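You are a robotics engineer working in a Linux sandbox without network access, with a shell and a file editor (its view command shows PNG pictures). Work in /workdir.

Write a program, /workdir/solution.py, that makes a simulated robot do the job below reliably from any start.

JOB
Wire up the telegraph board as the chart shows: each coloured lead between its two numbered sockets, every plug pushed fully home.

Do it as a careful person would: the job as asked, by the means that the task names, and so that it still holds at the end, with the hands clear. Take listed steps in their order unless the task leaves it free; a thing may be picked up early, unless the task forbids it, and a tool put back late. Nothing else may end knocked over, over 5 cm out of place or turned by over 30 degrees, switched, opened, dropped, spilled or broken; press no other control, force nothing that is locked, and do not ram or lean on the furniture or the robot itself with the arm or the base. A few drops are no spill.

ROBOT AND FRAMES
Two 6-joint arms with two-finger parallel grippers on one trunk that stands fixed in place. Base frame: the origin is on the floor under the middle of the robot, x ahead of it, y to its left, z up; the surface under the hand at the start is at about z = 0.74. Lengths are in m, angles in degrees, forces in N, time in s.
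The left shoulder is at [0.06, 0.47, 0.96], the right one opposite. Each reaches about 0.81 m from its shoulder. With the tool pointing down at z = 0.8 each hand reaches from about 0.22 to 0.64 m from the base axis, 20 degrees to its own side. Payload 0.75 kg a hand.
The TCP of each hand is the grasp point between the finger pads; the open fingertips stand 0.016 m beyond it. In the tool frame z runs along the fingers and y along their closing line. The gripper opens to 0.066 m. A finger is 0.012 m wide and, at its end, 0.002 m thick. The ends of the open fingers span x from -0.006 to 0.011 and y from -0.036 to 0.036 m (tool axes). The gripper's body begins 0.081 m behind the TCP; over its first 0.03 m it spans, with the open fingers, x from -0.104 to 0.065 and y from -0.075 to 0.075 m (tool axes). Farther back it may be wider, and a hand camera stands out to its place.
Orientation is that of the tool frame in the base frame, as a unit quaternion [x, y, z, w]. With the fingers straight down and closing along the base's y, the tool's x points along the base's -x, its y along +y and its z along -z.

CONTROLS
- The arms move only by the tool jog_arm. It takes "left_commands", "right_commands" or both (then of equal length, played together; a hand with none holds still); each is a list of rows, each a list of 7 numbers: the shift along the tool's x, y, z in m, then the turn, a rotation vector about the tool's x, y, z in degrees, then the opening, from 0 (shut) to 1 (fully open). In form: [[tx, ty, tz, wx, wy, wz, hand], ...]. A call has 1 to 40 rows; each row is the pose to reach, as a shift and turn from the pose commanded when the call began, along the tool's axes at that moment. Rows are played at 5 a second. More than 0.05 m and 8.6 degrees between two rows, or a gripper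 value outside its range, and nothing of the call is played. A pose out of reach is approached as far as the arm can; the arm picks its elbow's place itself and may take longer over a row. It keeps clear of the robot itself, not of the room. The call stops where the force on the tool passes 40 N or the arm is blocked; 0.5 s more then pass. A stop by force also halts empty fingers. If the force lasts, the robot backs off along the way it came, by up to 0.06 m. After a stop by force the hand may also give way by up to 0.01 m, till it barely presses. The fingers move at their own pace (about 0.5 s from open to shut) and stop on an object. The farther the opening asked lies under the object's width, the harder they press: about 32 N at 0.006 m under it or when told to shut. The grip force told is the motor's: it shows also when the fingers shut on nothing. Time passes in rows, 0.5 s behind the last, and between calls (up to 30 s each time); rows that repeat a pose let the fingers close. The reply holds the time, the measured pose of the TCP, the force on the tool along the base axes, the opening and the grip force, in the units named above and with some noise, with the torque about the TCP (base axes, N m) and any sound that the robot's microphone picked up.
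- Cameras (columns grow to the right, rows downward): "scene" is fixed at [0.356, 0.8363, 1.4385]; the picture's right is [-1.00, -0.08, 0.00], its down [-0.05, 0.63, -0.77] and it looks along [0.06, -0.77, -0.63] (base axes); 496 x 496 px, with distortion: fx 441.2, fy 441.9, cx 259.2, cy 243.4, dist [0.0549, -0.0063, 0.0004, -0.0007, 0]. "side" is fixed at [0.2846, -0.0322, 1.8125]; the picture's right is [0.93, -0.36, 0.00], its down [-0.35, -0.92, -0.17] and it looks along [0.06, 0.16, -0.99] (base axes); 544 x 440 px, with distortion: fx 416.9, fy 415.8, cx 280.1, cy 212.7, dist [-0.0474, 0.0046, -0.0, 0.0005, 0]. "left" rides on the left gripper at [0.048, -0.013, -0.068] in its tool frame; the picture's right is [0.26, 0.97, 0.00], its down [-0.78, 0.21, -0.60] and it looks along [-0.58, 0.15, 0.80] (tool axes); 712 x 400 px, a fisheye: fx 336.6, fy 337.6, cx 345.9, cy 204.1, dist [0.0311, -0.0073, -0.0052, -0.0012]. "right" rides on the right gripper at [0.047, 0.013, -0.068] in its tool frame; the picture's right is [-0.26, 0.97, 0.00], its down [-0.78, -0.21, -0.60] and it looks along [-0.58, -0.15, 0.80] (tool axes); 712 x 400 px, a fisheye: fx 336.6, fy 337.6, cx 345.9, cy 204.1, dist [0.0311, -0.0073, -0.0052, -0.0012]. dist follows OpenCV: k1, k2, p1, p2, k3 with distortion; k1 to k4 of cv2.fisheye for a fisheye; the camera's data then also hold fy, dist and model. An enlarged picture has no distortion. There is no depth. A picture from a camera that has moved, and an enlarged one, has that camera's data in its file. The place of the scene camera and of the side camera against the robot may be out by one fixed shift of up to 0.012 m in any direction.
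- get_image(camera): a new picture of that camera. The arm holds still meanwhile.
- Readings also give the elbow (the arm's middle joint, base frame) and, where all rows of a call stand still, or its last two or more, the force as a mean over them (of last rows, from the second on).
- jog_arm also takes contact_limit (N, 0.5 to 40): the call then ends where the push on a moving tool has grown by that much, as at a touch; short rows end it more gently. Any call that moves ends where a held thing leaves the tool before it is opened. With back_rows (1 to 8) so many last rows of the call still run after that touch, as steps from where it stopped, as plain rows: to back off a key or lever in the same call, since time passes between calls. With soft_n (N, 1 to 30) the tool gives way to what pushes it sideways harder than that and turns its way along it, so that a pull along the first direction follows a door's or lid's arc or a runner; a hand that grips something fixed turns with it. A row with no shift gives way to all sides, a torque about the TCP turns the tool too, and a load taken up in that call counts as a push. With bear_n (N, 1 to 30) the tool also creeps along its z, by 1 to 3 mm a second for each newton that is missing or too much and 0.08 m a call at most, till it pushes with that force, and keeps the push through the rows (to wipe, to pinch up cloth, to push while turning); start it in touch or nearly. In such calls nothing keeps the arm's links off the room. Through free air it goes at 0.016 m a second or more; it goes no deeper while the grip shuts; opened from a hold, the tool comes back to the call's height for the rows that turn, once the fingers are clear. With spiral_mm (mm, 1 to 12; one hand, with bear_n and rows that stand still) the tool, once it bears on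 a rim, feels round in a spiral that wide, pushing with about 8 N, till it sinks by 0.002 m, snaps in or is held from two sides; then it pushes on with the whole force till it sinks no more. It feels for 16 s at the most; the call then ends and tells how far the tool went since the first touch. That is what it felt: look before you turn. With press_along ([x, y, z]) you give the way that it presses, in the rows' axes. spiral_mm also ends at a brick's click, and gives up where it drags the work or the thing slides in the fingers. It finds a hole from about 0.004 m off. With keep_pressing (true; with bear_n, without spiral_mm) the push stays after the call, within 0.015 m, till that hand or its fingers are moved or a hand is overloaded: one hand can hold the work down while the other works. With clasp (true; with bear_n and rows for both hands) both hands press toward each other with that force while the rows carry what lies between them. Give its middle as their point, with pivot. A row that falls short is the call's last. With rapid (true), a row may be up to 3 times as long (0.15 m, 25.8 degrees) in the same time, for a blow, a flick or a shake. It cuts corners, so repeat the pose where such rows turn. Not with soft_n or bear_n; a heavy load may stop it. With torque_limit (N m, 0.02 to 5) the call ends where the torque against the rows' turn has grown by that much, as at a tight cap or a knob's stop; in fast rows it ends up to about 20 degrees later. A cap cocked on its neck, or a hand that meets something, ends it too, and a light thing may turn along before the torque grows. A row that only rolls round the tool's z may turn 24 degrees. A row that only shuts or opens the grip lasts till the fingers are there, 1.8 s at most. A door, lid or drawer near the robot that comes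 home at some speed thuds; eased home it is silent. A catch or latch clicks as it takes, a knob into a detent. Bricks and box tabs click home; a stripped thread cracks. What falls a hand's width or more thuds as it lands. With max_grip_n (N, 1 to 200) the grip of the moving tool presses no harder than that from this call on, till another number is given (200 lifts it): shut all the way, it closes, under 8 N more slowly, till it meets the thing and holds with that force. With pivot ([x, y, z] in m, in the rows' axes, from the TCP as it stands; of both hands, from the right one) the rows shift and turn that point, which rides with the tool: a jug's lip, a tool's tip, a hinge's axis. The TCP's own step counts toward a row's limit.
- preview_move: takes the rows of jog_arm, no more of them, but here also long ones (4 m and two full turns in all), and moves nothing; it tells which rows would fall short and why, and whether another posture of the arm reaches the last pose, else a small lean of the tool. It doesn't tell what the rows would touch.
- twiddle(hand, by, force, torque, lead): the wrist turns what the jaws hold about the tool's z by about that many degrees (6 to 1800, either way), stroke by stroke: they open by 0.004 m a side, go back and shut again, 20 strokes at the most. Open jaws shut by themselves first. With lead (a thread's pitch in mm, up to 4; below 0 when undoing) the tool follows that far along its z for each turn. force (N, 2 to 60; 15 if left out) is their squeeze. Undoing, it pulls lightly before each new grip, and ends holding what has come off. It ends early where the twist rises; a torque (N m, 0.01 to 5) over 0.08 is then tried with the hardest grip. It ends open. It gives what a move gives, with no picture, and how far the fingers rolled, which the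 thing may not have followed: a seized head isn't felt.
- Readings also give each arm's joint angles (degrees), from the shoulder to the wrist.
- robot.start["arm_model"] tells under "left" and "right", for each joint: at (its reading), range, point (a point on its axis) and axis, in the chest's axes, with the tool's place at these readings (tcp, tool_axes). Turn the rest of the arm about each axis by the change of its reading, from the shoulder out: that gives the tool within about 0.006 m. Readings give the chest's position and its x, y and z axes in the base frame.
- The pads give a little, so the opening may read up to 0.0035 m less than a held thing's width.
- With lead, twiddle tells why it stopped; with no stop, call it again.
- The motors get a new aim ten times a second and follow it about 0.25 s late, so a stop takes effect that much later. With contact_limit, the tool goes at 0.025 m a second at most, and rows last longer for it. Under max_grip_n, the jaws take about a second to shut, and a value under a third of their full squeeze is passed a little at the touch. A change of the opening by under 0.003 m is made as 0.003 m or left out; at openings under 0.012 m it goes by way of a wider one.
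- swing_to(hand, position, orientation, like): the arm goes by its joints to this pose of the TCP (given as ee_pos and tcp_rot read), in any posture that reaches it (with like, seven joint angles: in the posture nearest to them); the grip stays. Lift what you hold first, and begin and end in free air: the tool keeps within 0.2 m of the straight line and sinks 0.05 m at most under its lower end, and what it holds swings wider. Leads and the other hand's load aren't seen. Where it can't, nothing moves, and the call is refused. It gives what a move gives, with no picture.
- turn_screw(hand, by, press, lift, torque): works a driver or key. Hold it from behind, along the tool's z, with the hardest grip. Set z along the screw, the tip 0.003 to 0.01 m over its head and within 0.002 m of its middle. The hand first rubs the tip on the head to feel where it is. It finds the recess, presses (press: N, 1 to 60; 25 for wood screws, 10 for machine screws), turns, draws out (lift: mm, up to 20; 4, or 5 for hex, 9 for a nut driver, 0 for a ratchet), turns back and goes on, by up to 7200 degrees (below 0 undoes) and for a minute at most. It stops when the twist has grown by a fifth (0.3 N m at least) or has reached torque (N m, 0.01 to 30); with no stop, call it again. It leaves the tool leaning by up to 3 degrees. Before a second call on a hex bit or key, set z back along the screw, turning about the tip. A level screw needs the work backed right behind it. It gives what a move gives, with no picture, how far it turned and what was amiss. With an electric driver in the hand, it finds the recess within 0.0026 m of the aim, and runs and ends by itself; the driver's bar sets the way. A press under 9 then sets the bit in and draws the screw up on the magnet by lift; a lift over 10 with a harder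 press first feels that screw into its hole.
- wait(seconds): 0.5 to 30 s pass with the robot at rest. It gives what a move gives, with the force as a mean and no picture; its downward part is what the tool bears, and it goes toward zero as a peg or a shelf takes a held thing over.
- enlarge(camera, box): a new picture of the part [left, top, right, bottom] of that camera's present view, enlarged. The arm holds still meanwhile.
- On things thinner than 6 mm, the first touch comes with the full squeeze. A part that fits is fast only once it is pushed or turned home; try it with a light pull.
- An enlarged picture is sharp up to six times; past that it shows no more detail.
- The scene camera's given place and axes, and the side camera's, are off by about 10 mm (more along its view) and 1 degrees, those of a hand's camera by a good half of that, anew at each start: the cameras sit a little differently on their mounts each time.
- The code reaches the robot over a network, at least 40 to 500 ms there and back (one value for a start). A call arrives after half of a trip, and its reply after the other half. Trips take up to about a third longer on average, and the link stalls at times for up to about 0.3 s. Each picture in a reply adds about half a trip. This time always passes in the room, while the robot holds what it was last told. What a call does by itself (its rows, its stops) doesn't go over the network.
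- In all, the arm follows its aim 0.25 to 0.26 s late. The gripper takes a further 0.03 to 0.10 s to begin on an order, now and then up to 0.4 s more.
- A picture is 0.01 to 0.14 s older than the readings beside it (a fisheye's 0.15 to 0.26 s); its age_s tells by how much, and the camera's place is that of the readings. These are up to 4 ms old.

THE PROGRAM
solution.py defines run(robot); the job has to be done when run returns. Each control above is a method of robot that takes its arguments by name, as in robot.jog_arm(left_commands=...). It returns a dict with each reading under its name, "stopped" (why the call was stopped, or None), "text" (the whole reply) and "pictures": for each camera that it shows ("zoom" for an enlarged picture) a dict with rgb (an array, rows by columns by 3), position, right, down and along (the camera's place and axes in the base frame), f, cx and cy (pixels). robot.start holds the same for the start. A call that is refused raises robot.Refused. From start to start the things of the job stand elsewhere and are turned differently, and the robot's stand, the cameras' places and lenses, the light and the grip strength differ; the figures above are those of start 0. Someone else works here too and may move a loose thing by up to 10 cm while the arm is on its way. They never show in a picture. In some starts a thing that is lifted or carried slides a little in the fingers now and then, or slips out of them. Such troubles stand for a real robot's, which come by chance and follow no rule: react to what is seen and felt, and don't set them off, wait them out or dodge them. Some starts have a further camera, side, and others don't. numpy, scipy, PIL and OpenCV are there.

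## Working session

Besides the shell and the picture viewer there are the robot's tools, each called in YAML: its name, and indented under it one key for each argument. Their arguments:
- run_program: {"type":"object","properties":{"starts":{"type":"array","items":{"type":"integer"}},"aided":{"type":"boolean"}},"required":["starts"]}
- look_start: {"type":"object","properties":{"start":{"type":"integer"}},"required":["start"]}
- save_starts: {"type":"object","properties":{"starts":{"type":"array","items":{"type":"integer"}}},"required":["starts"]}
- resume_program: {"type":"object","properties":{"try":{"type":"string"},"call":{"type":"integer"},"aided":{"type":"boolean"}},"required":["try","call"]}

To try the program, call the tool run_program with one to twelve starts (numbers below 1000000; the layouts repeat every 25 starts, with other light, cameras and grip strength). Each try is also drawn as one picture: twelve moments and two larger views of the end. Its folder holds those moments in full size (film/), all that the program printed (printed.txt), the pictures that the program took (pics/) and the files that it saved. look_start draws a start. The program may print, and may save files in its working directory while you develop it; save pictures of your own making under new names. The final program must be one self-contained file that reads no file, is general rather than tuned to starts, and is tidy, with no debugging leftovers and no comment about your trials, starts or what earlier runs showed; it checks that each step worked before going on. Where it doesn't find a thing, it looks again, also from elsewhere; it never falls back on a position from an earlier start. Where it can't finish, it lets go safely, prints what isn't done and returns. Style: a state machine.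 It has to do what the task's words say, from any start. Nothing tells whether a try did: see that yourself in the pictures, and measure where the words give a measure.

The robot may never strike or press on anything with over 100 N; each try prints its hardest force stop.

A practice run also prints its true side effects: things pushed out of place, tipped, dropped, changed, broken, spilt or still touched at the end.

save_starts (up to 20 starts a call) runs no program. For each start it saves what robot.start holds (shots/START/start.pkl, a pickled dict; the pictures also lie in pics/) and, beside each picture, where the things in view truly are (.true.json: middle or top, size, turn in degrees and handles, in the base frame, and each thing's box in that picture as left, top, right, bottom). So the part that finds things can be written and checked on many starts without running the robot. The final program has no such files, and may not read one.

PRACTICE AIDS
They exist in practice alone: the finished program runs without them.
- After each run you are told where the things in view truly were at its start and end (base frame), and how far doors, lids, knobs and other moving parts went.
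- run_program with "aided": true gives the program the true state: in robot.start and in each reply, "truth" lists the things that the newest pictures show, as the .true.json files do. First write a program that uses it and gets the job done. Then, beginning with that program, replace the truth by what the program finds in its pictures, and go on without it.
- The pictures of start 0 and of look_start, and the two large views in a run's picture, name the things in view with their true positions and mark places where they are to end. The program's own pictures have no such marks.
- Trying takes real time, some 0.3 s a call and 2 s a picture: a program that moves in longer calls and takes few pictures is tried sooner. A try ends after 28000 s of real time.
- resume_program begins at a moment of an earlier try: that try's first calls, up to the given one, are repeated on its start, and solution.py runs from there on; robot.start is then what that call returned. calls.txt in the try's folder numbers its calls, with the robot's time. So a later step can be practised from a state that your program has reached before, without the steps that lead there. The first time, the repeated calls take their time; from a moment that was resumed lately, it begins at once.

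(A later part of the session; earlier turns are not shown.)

run_program:
  starts: [45000,46002,47010,48013,49014,50018,51019,52020,53022,54023,55011,56012]

```text
start 45000: the program ran to its end; ended at 854 s after 590 calls; force stops 0; side effects: none; picture: runs/044_start45000/film.png
truly, at the start (base frame, m): red lead middle [0.334, 0.211, 0.743]; red plug middle [0.415, 0.289, 0.746], turned -61.0 degrees; red plug middle [0.443, 0.241, 0.747], turned -62.0 degrees; blue lead middle [0.285, -0.162, 0.742]; blue plug middle [0.397, -0.15, 0.746], turned -98.0 degrees; blue plug middle [0.39, -0.205, 0.746], turned -98.0 degrees; green lead middle [0.367, 0.169, 0.744]; green plug middle [0.479, 0.151, 0.746], turned -114.0 degrees; green plug middle [0.456, 0.1, 0.746], turned -113.0 degrees; yellow lead middle [0.24, 0.386, 0.734]; yellow plug middle [0.352, 0.402, 0.747], turned -97.0 degrees; yellow plug middle [0.345, 0.347, 0.747], turned -96.0 degrees; white lead middle [0.352, -0.05, 0.743]; white plug middle [0.463, -0.032, 0.746], turned -95.0 degrees; white plug middle [0.458, -0.088, 0.746], turned -95.0 degrees
truly, at the end (base frame, m): red lead middle [0.433, 0.231, 0.757]; red plug middle [0.532, 0.344, 0.776], turned -90.0 degrees; red plug middle [0.532, 0.126, 0.776], turned -91.0 degrees; blue lead middle [0.432, -0.039, 0.756]; blue plug middle [0.532, 0.074, 0.776], turned -90.0 degrees; blue plug middle [0.532, -0.144, 0.776], turned -90.0 degrees; green lead middle [0.425, -0.129, 0.756]; green plug middle [0.532, -0.061, 0.776], turned -90.0 degrees; green plug middle [0.532, -0.196, 0.776], turned -90.0 degrees; yellow lead middle [0.433, 0.104, 0.755]; yellow plug middle [0.532, 0.209, 0.776], turned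 -90.0 degrees; yellow plug middle [0.532, -0.009, 0.776], turned -90.0 degrees; white lead middle [0.425, 0.332, 0.756]; white plug middle [0.532, 0.396, 0.776], turned -90.0 degrees; white plug middle [0.532, 0.261, 0.776], turned -90.0 degrees

start 46002: the program ran to its end; ended at 1057 s after 573 calls; force stops 0; side effects: none; picture: runs/044_start46002/film.png
truly, at the start (base frame, m): red lead middle [0.388, 0.266, 0.743]; red plug middle [0.492, 0.31, 0.746], turned -81.0 degrees; red plug middle [0.5, 0.255, 0.746], turned -81.0 degrees; blue lead middle [0.374, -0.238, 0.744]; blue plug middle [0.471, -0.179, 0.747], turned -74.0 degrees; blue plug middle [0.489, -0.233, 0.746], turned -73.0 degrees; green lead middle [0.379, 0.126, 0.743]; green plug middle [0.492, 0.119, 0.746], turned -108.0 degrees; green plug middle [0.476, 0.066, 0.746], turned -108.0 degrees; yellow lead middle [0.238, 0.385, 0.732]; yellow plug middle [0.35, 0.385, 0.747], turned -104.0 degrees; yellow plug middle [0.336, 0.332, 0.746], turned -104.0 degrees; white lead middle [0.382, -0.138, 0.743]; white plug middle [0.469, -0.067, 0.746], turned -65.0 degrees; white plug middle [0.493, -0.118, 0.746], turned -65.0 degrees
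truly, at the end (base frame, m): red lead middle [0.433, 0.246, 0.768]; red plug middle [0.532, 0.126, 0.776], turned -90.0 degrees; red plug middle [0.532, 0.344, 0.776], turned 90.0 degrees; blue lead middle [0.433, -0.043, 0.756]; blue plug middle [0.532, 0.074, 0.776], turned -90.0 degrees; blue plug middle [0.532, -0.144, 0.776], turned -90.0 degrees; green lead middle [0.443, -0.1, 0.77]; green plug middle [0.532, -0.196, 0.776], turned -90.0 degrees; green plug middle [0.532, -0.061, 0.776], turned 90.0 degrees; yellow lead middle [0.433, 0.102, 0.756]; yellow plug middle [0.532, 0.209, 0.776], turned -90.0 degrees; yellow plug middle [0.532, -0.009, 0.776], turned -91.0 degrees; white lead middle [0.446, 0.298, 0.773]; white plug middle [0.532, 0.261, 0.776], turned 90.0 degrees; white plug middle [0.532, 0.396, 0.776], turned -90.0 degrees

start 47010: the program ran to its end; ended at 1082 s after 543 calls; force stops 0; side effects: none; picture: runs/044_start47010/film.png
truly, at the start (base frame, m): red lead middle [0.368, 0.16, 0.743]; red plug middle [0.451, 0.237, 0.746], turned -61.0 degrees; red plug middle [0.478, 0.188, 0.746], turned -61.0 degrees; blue lead middle [0.38, -0.21, 0.743]; blue plug middle [0.461, -0.13, 0.746], turned -60.0 degrees; blue plug middle [0.49, -0.179, 0.746], turned -60.0 degrees; green lead middle [0.336, 0.094, 0.744]; green plug middle [0.442, 0.133, 0.746], turned -85.0 degrees; green plug middle [0.448, 0.077, 0.746], turned -85.0 degrees; yellow lead middle [0.33, 0.432, 0.743]; yellow plug middle [0.439, 0.398, 0.746], turned -122.0 degrees; yellow plug middle [0.409, 0.35, 0.746], turned -122.0 degrees; white lead middle [0.309, -0.067, 0.743]; white plug middle [0.409, -0.013, 0.746], turned -76.0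 degrees; white plug middle [0.422, -0.068, 0.746], turned -76.0 degrees
truly, at the end (base frame, m): red lead middle [0.431, 0.238, 0.763]; red plug middle [0.532, 0.344, 0.776], turned -90.0 degrees; red plug middle [0.532, 0.126, 0.776], turned -90.0 degrees; blue lead middle [0.436, -0.022, 0.766]; blue plug middle [0.532, -0.144, 0.776], turned -90.0 degrees; blue plug middle [0.532, 0.074, 0.776], turned 91.0 degrees; green lead middle [0.43, -0.109, 0.768]; green plug middle [0.532, -0.196, 0.776], turned -90.0 degrees; green plug middle [0.532, -0.061, 0.776], turned 90.0 degrees; yellow lead middle [0.438, 0.099, 0.761]; yellow plug middle [0.532, -0.009, 0.776], turned -90.0 degrees; yellow plug middle [0.532, 0.209, 0.776], turned -90.0 degrees; white lead middle [0.422, 0.331, 0.767]; white plug middle [0.531, 0.396, 0.776], turned -90.0 degrees; white plug middle [0.532, 0.261, 0.776], turned -90.0 degrees

start 48013: the program ran to its end; ended at 847 s after 589 calls; force stops 0; side effects: none; picture: runs/044_start48013/film.png
truly, at the start (base frame, m): red lead middle [0.305, 0.152, 0.743]; red plug middle [0.396, 0.221, 0.746], turned -66.0 degrees; red plug middle [0.417, 0.169, 0.747], turned -67.0 degrees; blue lead middle [0.379, -0.254, 0.743]; blue plug middle [0.485, -0.214, 0.746], turned -84.0 degrees; blue plug middle [0.491, -0.27, 0.746], turned -84.0 degrees; green lead middle [0.376, 0.047, 0.744]; green plug middle [0.48, 0.086, 0.746], turned -87.0 degrees; green plug middle [0.49, 0.03, 0.746], turned -81.0 degrees; yellow lead middle [0.342, 0.357, 0.743]; yellow plug middle [0.45, 0.39, 0.746], turned -88.0 degrees; yellow plug middle [0.453, 0.334, 0.746], turned -88.0 degrees; white lead middle [0.303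, 0.047, 0.744]; white plug middle [0.41, 0.018, 0.746], turned -120.0 degrees; white plug middle [0.387, -0.03, 0.746], turned -118.0 degrees
truly, at the end (base frame, m): red lead middle [0.431, 0.234, 0.763]; red plug middle [0.532, 0.126, 0.776], turned 90.0 degrees; red plug middle [0.532, 0.344, 0.776], turned 90.0 degrees; blue lead middle [0.434, -0.047, 0.755]; blue plug middle [0.532, 0.074, 0.776], turned -90.0 degrees; blue plug middle [0.532, -0.144, 0.776], turned -90.0 degrees; green lead middle [0.434, -0.104, 0.775]; green plug middle [0.532, -0.196, 0.776], turned -90.0 degrees; green plug middle [0.532, -0.061, 0.776], turned 90.0 degrees; yellow lead middle [0.433, 0.104, 0.758]; yellow plug middle [0.532, 0.209, 0.776], turned -90.0 degrees; yellow plug middle [0.532, -0.009, 0.776], turned -90.0 degrees; white lead middle [0.424, 0.327, 0.756]; white plug middle [0.531, 0.396, 0.776], turned -90.0 degrees; white plug middle [0.532, 0.261, 0.776], turned -90.0 degrees

start 49014: the program ran to its end; ended at 819 s after 543 calls; force stops 0; side effects: none; picture: runs/044_start49014/film.png
truly, at the start (base frame, m): red lead middle [0.307, 0.317, 0.743]; red plug middle [0.418, 0.327, 0.747], turned -100.0 degrees; red plug middle [0.411, 0.271, 0.746], turned -99.0 degrees; blue lead middle [0.327, -0.185, 0.743]; blue plug middle [0.439, -0.167, 0.746], turned -95.0 degrees; blue plug middle [0.434, -0.222, 0.746], turned -95.0 degrees; green lead middle [0.286, 0.159, 0.743]; green plug middle [0.39, 0.205, 0.746], turned -81.0 degrees; green plug middle [0.399, 0.15, 0.746], turned -81.0 degrees; yellow lead middle [0.328, 0.389, 0.744]; yellow plug middle [0.439, 0.415, 0.746], turned -92.0 degrees; yellow plug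 middle [0.437, 0.359, 0.746], turned -92.0 degrees; white lead middle [0.329, -0.022, 0.743]; white plug middle [0.442, -0.019, 0.746], turned -102.0 degrees; white plug middle [0.43, -0.073, 0.746], turned -102.0 degrees; wiring chart middle [0.729, 0.099, 0.873], turned -95.0 degrees
truly, at the end (base frame, m): red lead middle [0.381, 0.285, 0.758]; red plug middle [0.482, 0.394, 0.776], turned -90.0 degrees; red plug middle [0.482, 0.176, 0.776], turned -90.0 degrees; blue lead middle [0.382, 0.012, 0.756]; blue plug middle [0.482, 0.124, 0.776], turned -90.0 degrees; blue plug middle [0.481, -0.094, 0.776], turned -90.0 degrees; green lead middle [0.375, -0.079, 0.755]; green plug middle [0.482, -0.011, 0.776], turned -90.0 degrees; green plug middle [0.482, -0.146, 0.776], turned -90.0 degrees; yellow lead middle [0.386, 0.166, 0.765]; yellow plug middle [0.481, 0.259, 0.776], turned -90.0 degrees; yellow plug middle [0.482, 0.041, 0.776], turned 90.0 degrees; white lead middle [0.374, 0.378, 0.757]; white plug middle [0.482, 0.446, 0.776], turned -90.0 degrees; white plug middle [0.482, 0.311, 0.776], turned -90.0 degrees

start 50018: the program ran to its end; ended at 1058 s after 646 calls; force stops 0; side effects: none; picture: runs/044_start50018/film.png
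truly, at the start (base frame, m): red lead middle [0.381, 0.259, 0.743]; red plug middle [0.491, 0.233, 0.746], turned -118.0 degrees; red plug middle [0.465, 0.183, 0.746], turned -118.0 degrees; blue lead middle [0.383, -0.112, 0.743]; blue plug middle [0.492, -0.145, 0.746], turned -122.0 degrees; blue plug middle [0.463, -0.193, 0.746], turned -122.0 degrees; green lead middle [0.333, 0.026, 0.743]; green plug middle [0.434, 0.076, 0.746], turned -78.0 degrees; green plug middle [0.447, 0.022, 0.747], turned -80.0 degrees; yellow lead middle [0.347, 0.318, 0.744]; yellow plug middle [0.456, 0.352, 0.746], turned -87.0 degrees; yellow plug middle [0.458, 0.295, 0.746], turned -87.0 degrees; white lead middle [0.357, -0.026, 0.744]; white plug middle [0.471, -0.035, 0.746], turned -109.0 degrees; white plug middle [0.451, -0.088, 0.746], turned -107.0 degrees
truly, at the end (base frame, m): red lead middle [0.433, 0.235, 0.757]; red plug middle [0.532, 0.344, 0.776], turned -90.0 degrees; red plug middle [0.532, 0.126, 0.776], turned -90.0 degrees; blue lead middle [0.433, -0.038, 0.755]; blue plug middle [0.532, 0.074, 0.776], turned -90.0 degrees; blue plug middle [0.532, -0.144, 0.776], turned -90.0 degrees; green lead middle [0.433, -0.126, 0.753]; green plug middle [0.532, -0.061, 0.776], turned -90.0 degrees; green plug middle [0.532, -0.196, 0.776], turned -90.0 degrees; yellow lead middle [0.434, 0.104, 0.755]; yellow plug middle [0.532, 0.209, 0.776], turned -90.0 degrees; yellow plug middle [0.532, -0.009, 0.776], turned -91.0 degrees; white lead middle [0.425, 0.342, 0.755]; white plug middle [0.532, 0.396, 0.776], turned -90.0 degrees; white plug middle [0.532, 0.261, 0.776], turned -90.0 degrees

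start 51019: the program ran to its end; ended at 1434 s after 1075 calls; force stops 0; side effects: none; picture: runs/044_start51019/film.png
truly, at the start (base frame, m): red lead middle [0.308, 0.29, 0.744]; red plug middle [0.416, 0.325, 0.746], turned -86.0 degrees; red plug middle [0.42, 0.269, 0.746], turned -86.0 degrees; blue lead middle [0.395, -0.225, 0.743]; blue plug middle [0.464, -0.135, 0.746], turned -52.0 degrees; blue plug middle [0.499, -0.18, 0.746], turned -52.0 degrees; green lead middle [0.349, 0.175, 0.743]; green plug middle [0.462, 0.166, 0.746], turned -109.0 degrees; green plug middle [0.443, 0.113, 0.746], turned -109.0 degrees; yellow lead middle [0.343, 0.368, 0.743]; yellow plug middle [0.435, 0.434, 0.746], turned -69.0 degrees; yellow plug middle [0.456, 0.381, 0.746], turned -69.0 degrees; white lead middle [0.386, -0.087, 0.743]; white plug middle [0.461, -0.002, 0.746], turned -55.0 degrees; white plug middle [0.492, -0.048, 0.746], turned -55.0 degrees
truly, at the end (base frame, m): red lead middle [0.45, 0.307, 0.769]; red plug middle [0.532, 0.394, 0.776], turned -148.0 degrees; red plug middle [0.532, 0.176, 0.776], turned -90.0 degrees; blue lead middle [0.432, 0.013, 0.757]; blue plug middle [0.532, 0.124, 0.776], turned -90.0 degrees; blue plug middle [0.532, -0.094, 0.776], turned -90.0 degrees; green lead middle [0.425, -0.079, 0.755]; green plug middle [0.532, -0.011, 0.776], turned -90.0 degrees; green plug middle [0.532, -0.146, 0.776], turned -90.0 degrees; yellow lead middle [0.432, 0.15, 0.758]; yellow plug middle [0.532, 0.259, 0.776], turned -90.0 degrees; yellow plug middle [0.532, 0.041, 0.776], turned -90.0 degrees; white lead middle [0.451, 0.417, 0.773]; white plug middle [0.532, 0.311, 0.776], turned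 90.0 degrees; white plug middle [0.532, 0.446, 0.776], turned 90.0 degrees
insert: the plug is held too near its pin

start 52020: the program ran to its end; ended at 834 s after 572 calls; force stops 0; side effects: none; picture: runs/044_start52020/film.png
truly, at the start (base frame, m): red lead middle [0.329, 0.271, 0.744]; red plug middle [0.439, 0.24, 0.746], turned -121.0 degrees; red plug middle [0.41, 0.193, 0.746], turned -121.0 degrees; blue lead middle [0.394, -0.145, 0.743]; blue plug middle [0.498, -0.19, 0.746], turned -128.0 degrees; blue plug middle [0.464, -0.234, 0.746], turned -128.0 degrees; green lead middle [0.356, 0.157, 0.743]; green plug middle [0.469, 0.145, 0.746], turned -110.0 degrees; green plug middle [0.45, 0.093, 0.746], turned -110.0 degrees; yellow lead middle [0.273, 0.315, 0.741]; yellow plug middle [0.386, 0.327, 0.746], turned -99.0 degrees; yellow plug middle [0.377, 0.272, 0.747], turned -98.0 degrees; white lead middle [0.361, -0.008, 0.743]; white plug middle [0.474, -0.003, 0.746], turned -102.0 degrees; white plug middle [0.462, -0.058, 0.746], turned -102.0 degrees
truly, at the end (base frame, m): red lead middle [0.432, 0.234, 0.757]; red plug middle [0.532, 0.344, 0.776], turned -90.0 degrees; red plug middle [0.532, 0.126, 0.776], turned -90.0 degrees; blue lead middle [0.433, -0.041, 0.755]; blue plug middle [0.532, 0.074, 0.776], turned -90.0 degrees; blue plug middle [0.532, -0.144, 0.776], turned -90.0 degrees; green lead middle [0.449, -0.1, 0.771]; green plug middle [0.532, -0.196, 0.776], turned -90.0 degrees; green plug middle [0.532, -0.061, 0.776], turned 90.0 degrees; yellow lead middle [0.434, 0.098, 0.756]; yellow plug middle [0.532, 0.209, 0.776], turned -90.0 degrees; yellow plug middle [0.532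, -0.009, 0.776], turned -91.0 degrees; white lead middle [0.424, 0.328, 0.756]; white plug middle [0.532, 0.396, 0.776], turned -90.0 degrees; white plug middle [0.532, 0.261, 0.776], turned -90.0 degrees

start 53022: the program ran to its end; ended at 805 s after 588 calls; force stops 0; side effects: none; picture: runs/044_start53022/film.png
truly, at the start (base frame, m): red lead middle [0.381, 0.176, 0.743]; red plug middle [0.463, 0.254, 0.746], turned -61.0 degrees; red plug middle [0.491, 0.205, 0.746], turned -61.0 degrees; blue lead middle [0.314, -0.2, 0.743]; blue plug middle [0.419, -0.156, 0.746], turned -81.0 degrees; blue plug middle [0.427, -0.211, 0.746], turned -81.0 degrees; green lead middle [0.373, 0.014, 0.743]; green plug middle [0.471, 0.072, 0.746], turned -73.0 degrees; green plug middle [0.486, 0.018, 0.746], turned -72.0 degrees; yellow lead middle [0.376, 0.312, 0.743]; yellow plug middle [0.446, 0.402, 0.746], turned -52.0 degrees; yellow plug middle [0.48, 0.357, 0.746], turned -52.0 degrees; white lead middle [0.316, -0.066, 0.744]; white plug middle [0.426, -0.039, 0.746], turned -92.0 degrees; white plug middle [0.426, -0.096, 0.746], turned -90.0 degrees
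truly, at the end (base frame, m): red lead middle [0.433, 0.237, 0.756]; red plug middle [0.532, 0.344, 0.776], turned -90.0 degrees; red plug middle [0.532, 0.126, 0.776], turned -90.0 degrees; blue lead middle [0.432, -0.037, 0.756]; blue plug middle [0.532, 0.074, 0.776], turned -90.0 degrees; blue plug middle [0.532, -0.144, 0.776], turned -90.0 degrees; green lead middle [0.425, -0.127, 0.756]; green plug middle [0.532, -0.061, 0.776], turned -90.0 degrees; green plug middle [0.532, -0.196, 0.776], turned -90.0 degrees; yellow lead middle [0.435, 0.092, 0.755]; yellow plug middle [0.532, 0.209, 0.776], turned -90.0 degrees; yellow plug middle [0.532, -0.009, 0.776], turned -90.0 degrees; white lead middle [0.439, 0.327, 0.76]; white plug middle [0.532, 0.396, 0.776], turned -90.0 degrees; white plug middle [0.532, 0.261, 0.776], turned -90.0 degrees
draw_free: the left arm was stopped: stopped in row 4 (left hand): the force on the tool changed by as much as was asked; the commanded pose now lies on the row's line, as far along as the tool got

start 54023: the program ran to its end; ended at 1134 s after 667 calls; force stops 0; side effects: none; picture: runs/044_start54023/film.png
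truly, at the start (base frame, m): red lead middle [0.364, 0.311, 0.743]; red plug middle [0.476, 0.293, 0.746], turned -113.0 degrees; red plug middle [0.454, 0.242, 0.746], turned -113.0 degrees; blue lead middle [0.39, -0.174, 0.743]; blue plug middle [0.502, -0.156, 0.746], turned -95.0 degrees; blue plug middle [0.497, -0.212, 0.746], turned -95.0 degrees; green lead middle [0.346, 0.04, 0.744]; green plug middle [0.442, 0.102, 0.746], turned -74.0 degrees; green plug middle [0.458, 0.049, 0.747], turned -74.0 degrees; yellow lead middle [0.352, 0.389, 0.744]; yellow plug middle [0.443, 0.454, 0.746], turned -67.0 degrees; yellow plug middle [0.466, 0.405, 0.747], turned -72.0 degrees; white lead middle [0.367, 0.0, 0.743]; white plug middle [0.481, 0.005, 0.746], turned -101.0 degrees; white plug middle [0.467, -0.049, 0.746], turned -102.0 degrees
truly, at the end (base frame, m): red lead middle [0.432, 0.233, 0.756]; red plug middle [0.532, 0.344, 0.776], turned -90.0 degrees; red plug middle [0.532, 0.126, 0.776], turned -90.0 degrees; blue lead middle [0.437, -0.02, 0.763]; blue plug middle [0.532, -0.144, 0.776], turned -90.0 degrees; blue plug middle [0.532, 0.074, 0.776], turned 90.0 degrees; green lead middle [0.425, -0.127, 0.757]; green plug middle [0.532, -0.061, 0.776], turned -90.0 degrees; green plug middle [0.532, -0.196, 0.776], turned -90.0 degrees; yellow lead middle [0.433, 0.099, 0.756]; yellow plug middle [0.532, 0.209, 0.776], turned -90.0 degrees; yellow plug middle [0.532, -0.009, 0.776], turned -91.0 degrees; white lead middle [0.425, 0.328, 0.755]; white plug middle [0.532, 0.396, 0.776], turned -90.0 degrees; white plug middle [0.532, 0.261, 0.776], turned -90.0 degrees
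pick_up: the hand does not get in line with the plug
pick_up: the plug is not under the hand
pick_up: the plug is not under the hand
pick_up: the plug is not under the hand
pick_up: the plug is not under the hand
pick_up: the plug is not under the hand
pick_up: the plug is not under the hand
insert: the plug is held too near its pin

start 55011: the program ran to its end; ended at 937 s after 570 calls; force stops 0; side effects: none; picture: runs/044_start55011/film.png
truly, at the start (base frame, m): red lead middle [0.347, 0.21, 0.743]; red plug middle [0.438, 0.278, 0.746], turned -67.0 degrees; red plug middle [0.459, 0.226, 0.746], turned -67.0 degrees; blue lead middle [0.257, -0.193, 0.739]; blue plug middle [0.365, -0.16, 0.746], turned -87.0 degrees; blue plug middle [0.368, -0.215, 0.746], turned -87.0 degrees; green lead middle [0.367, 0.091, 0.743]; green plug middle [0.464, 0.148, 0.746], turned -72.0 degrees; green plug middle [0.481, 0.095, 0.746], turned -72.0 degrees; yellow lead middle [0.359, 0.416, 0.743]; yellow plug middle [0.464, 0.374, 0.746], turned -127.0 degrees; yellow plug middle [0.431, 0.329, 0.746], turned -127.0 degrees; white lead middle [0.323, -0.024, 0.743]; white plug middle [0.437, -0.033, 0.746], turned -108.0 degrees; white plug middle [0.418, -0.086, 0.746], turned -110.0 degrees
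truly, at the end (base frame, m): red lead middle [0.432, 0.232, 0.757]; red plug middle [0.532, 0.344, 0.776], turned -90.0 degrees; red plug middle [0.532, 0.126, 0.776], turned -90.0 degrees; blue lead middle [0.432, -0.037, 0.757]; blue plug middle [0.532, 0.074, 0.776], turned -90.0 degrees; blue plug middle [0.532, -0.144, 0.776], turned -90.0 degrees; green lead middle [0.425, -0.13, 0.755]; green plug middle [0.532, -0.061, 0.776], turned -90.0 degrees; green plug middle [0.532, -0.196, 0.776], turned -90.0 degrees; yellow lead middle [0.434, 0.1, 0.756]; yellow plug middle [0.532, 0.209, 0.776], turned -90.0 degrees; yellow plug middle [0.532, -0.009, 0.776], turned -90.0 degrees; white lead middle [0.424, 0.329, 0.756]; white plug middle [0.532, 0.396, 0.776], turned -90.0 degrees; white plug middle [0.532, 0.261, 0.776], turned -90.0 degrees

start 56012: the program ran to its end; ended at 810 s after 515 calls; force stops 0; side effects: none; picture: runs/044_start56012/film.png
truly, at the start (base frame, m): red lead middle [0.328, 0.278, 0.743]; red plug middle [0.441, 0.268, 0.746], turned -109.0 degrees; red plug middle [0.422, 0.216, 0.746], turned -109.0 degrees; blue lead middle [0.358, -0.178, 0.743]; blue plug middle [0.471, -0.174, 0.746], turned -102.0 degrees; blue plug middle [0.459, -0.229, 0.746], turned -102.0 degrees; green lead middle [0.374, 0.054, 0.743]; green plug middle [0.484, 0.084, 0.746], turned -89.0 degrees; green plug middle [0.485, 0.028, 0.746], turned -89.0 degrees; yellow lead middle [0.33, 0.396, 0.743]; yellow plug middle [0.441, 0.418, 0.746], turned -93.0 degrees; yellow plug middle [0.438, 0.362, 0.746], turned -93.0 degrees; white lead middle [0.324, -0.023, 0.744]; white plug middle [0.437, -0.03, 0.747],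 turned -109.0 degrees; white plug middle [0.421, -0.085, 0.746], turned -109.0 degrees
truly, at the end (base frame, m): red lead middle [0.432, 0.234, 0.758]; red plug middle [0.532, 0.344, 0.776], turned -90.0 degrees; red plug middle [0.532, 0.126, 0.776], turned -90.0 degrees; blue lead middle [0.432, -0.037, 0.757]; blue plug middle [0.532, 0.074, 0.776], turned -90.0 degrees; blue plug middle [0.532, -0.144, 0.776], turned -90.0 degrees; green lead middle [0.425, -0.127, 0.755]; green plug middle [0.532, -0.061, 0.776], turned -90.0 degrees; green plug middle [0.532, -0.196, 0.776], turned -90.0 degrees; yellow lead middle [0.433, 0.099, 0.756]; yellow plug middle [0.532, 0.209, 0.776], turned -90.0 degrees; yellow plug middle [0.531, -0.009, 0.776], turned -90.0 degrees; white lead middle [0.425, 0.328, 0.756]; white plug middle [0.532, 0.396, 0.776], turned -90.0 degrees; white plug middle [0.532, 0.261, 0.776], turned -90.0 degrees
```

```bash
cd /workdir && cmp solution.py old/final_044.py && echo same && wc solution.py && ls
```

```text
same
 1869 11121 94550 solution.py
base.py
data.py
dbg.py
dbg2.py
e1.py
e2.py
e3.py
e4.py
e5.py
e6.py
e7.py
ed.py
ends.py
gp.py
kin0.py
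land.py
mk.sh
mont.py
old
pf.py
pics
plot.py
raw.py
runs
sc.py
sheet.py
shots
sm.py
solution.py
src
st.py
start0
t1.py
t10.py
t11.py
t12.py
t13.py
t14.py
t15.py
t16.py
t17.py
t18.py
t19.py
t2.py
t20.py
t21.py
t22.py
t23.py
t24.py
t25.py
t26.py
t27.py
t28.py
t29.py
t3.py
t30.py
t31.py
t32.py
t33.py
t34.py
t4.py
t40.py
t41.npy
t41.py
t42.py
t43.py
t44.py
t45.py
t46.py
t47.py
t48.py
t49.py
t5.py
t50.py
t51.py
t52.py
t53.py
t54.py
t55.py
t56.py
t57.py
t58.py
t59.py
t6.py
t60.py
t61.pkl
t61.py
t62.py
t63.py
t64.pkl
t64.py
t65.py
t66.pkl
t66.py
t7.py
t8.py
t80.py
t81.py
t82.py
t83.py
t84.py
t9.py
tr.py
v
vis0.py
```

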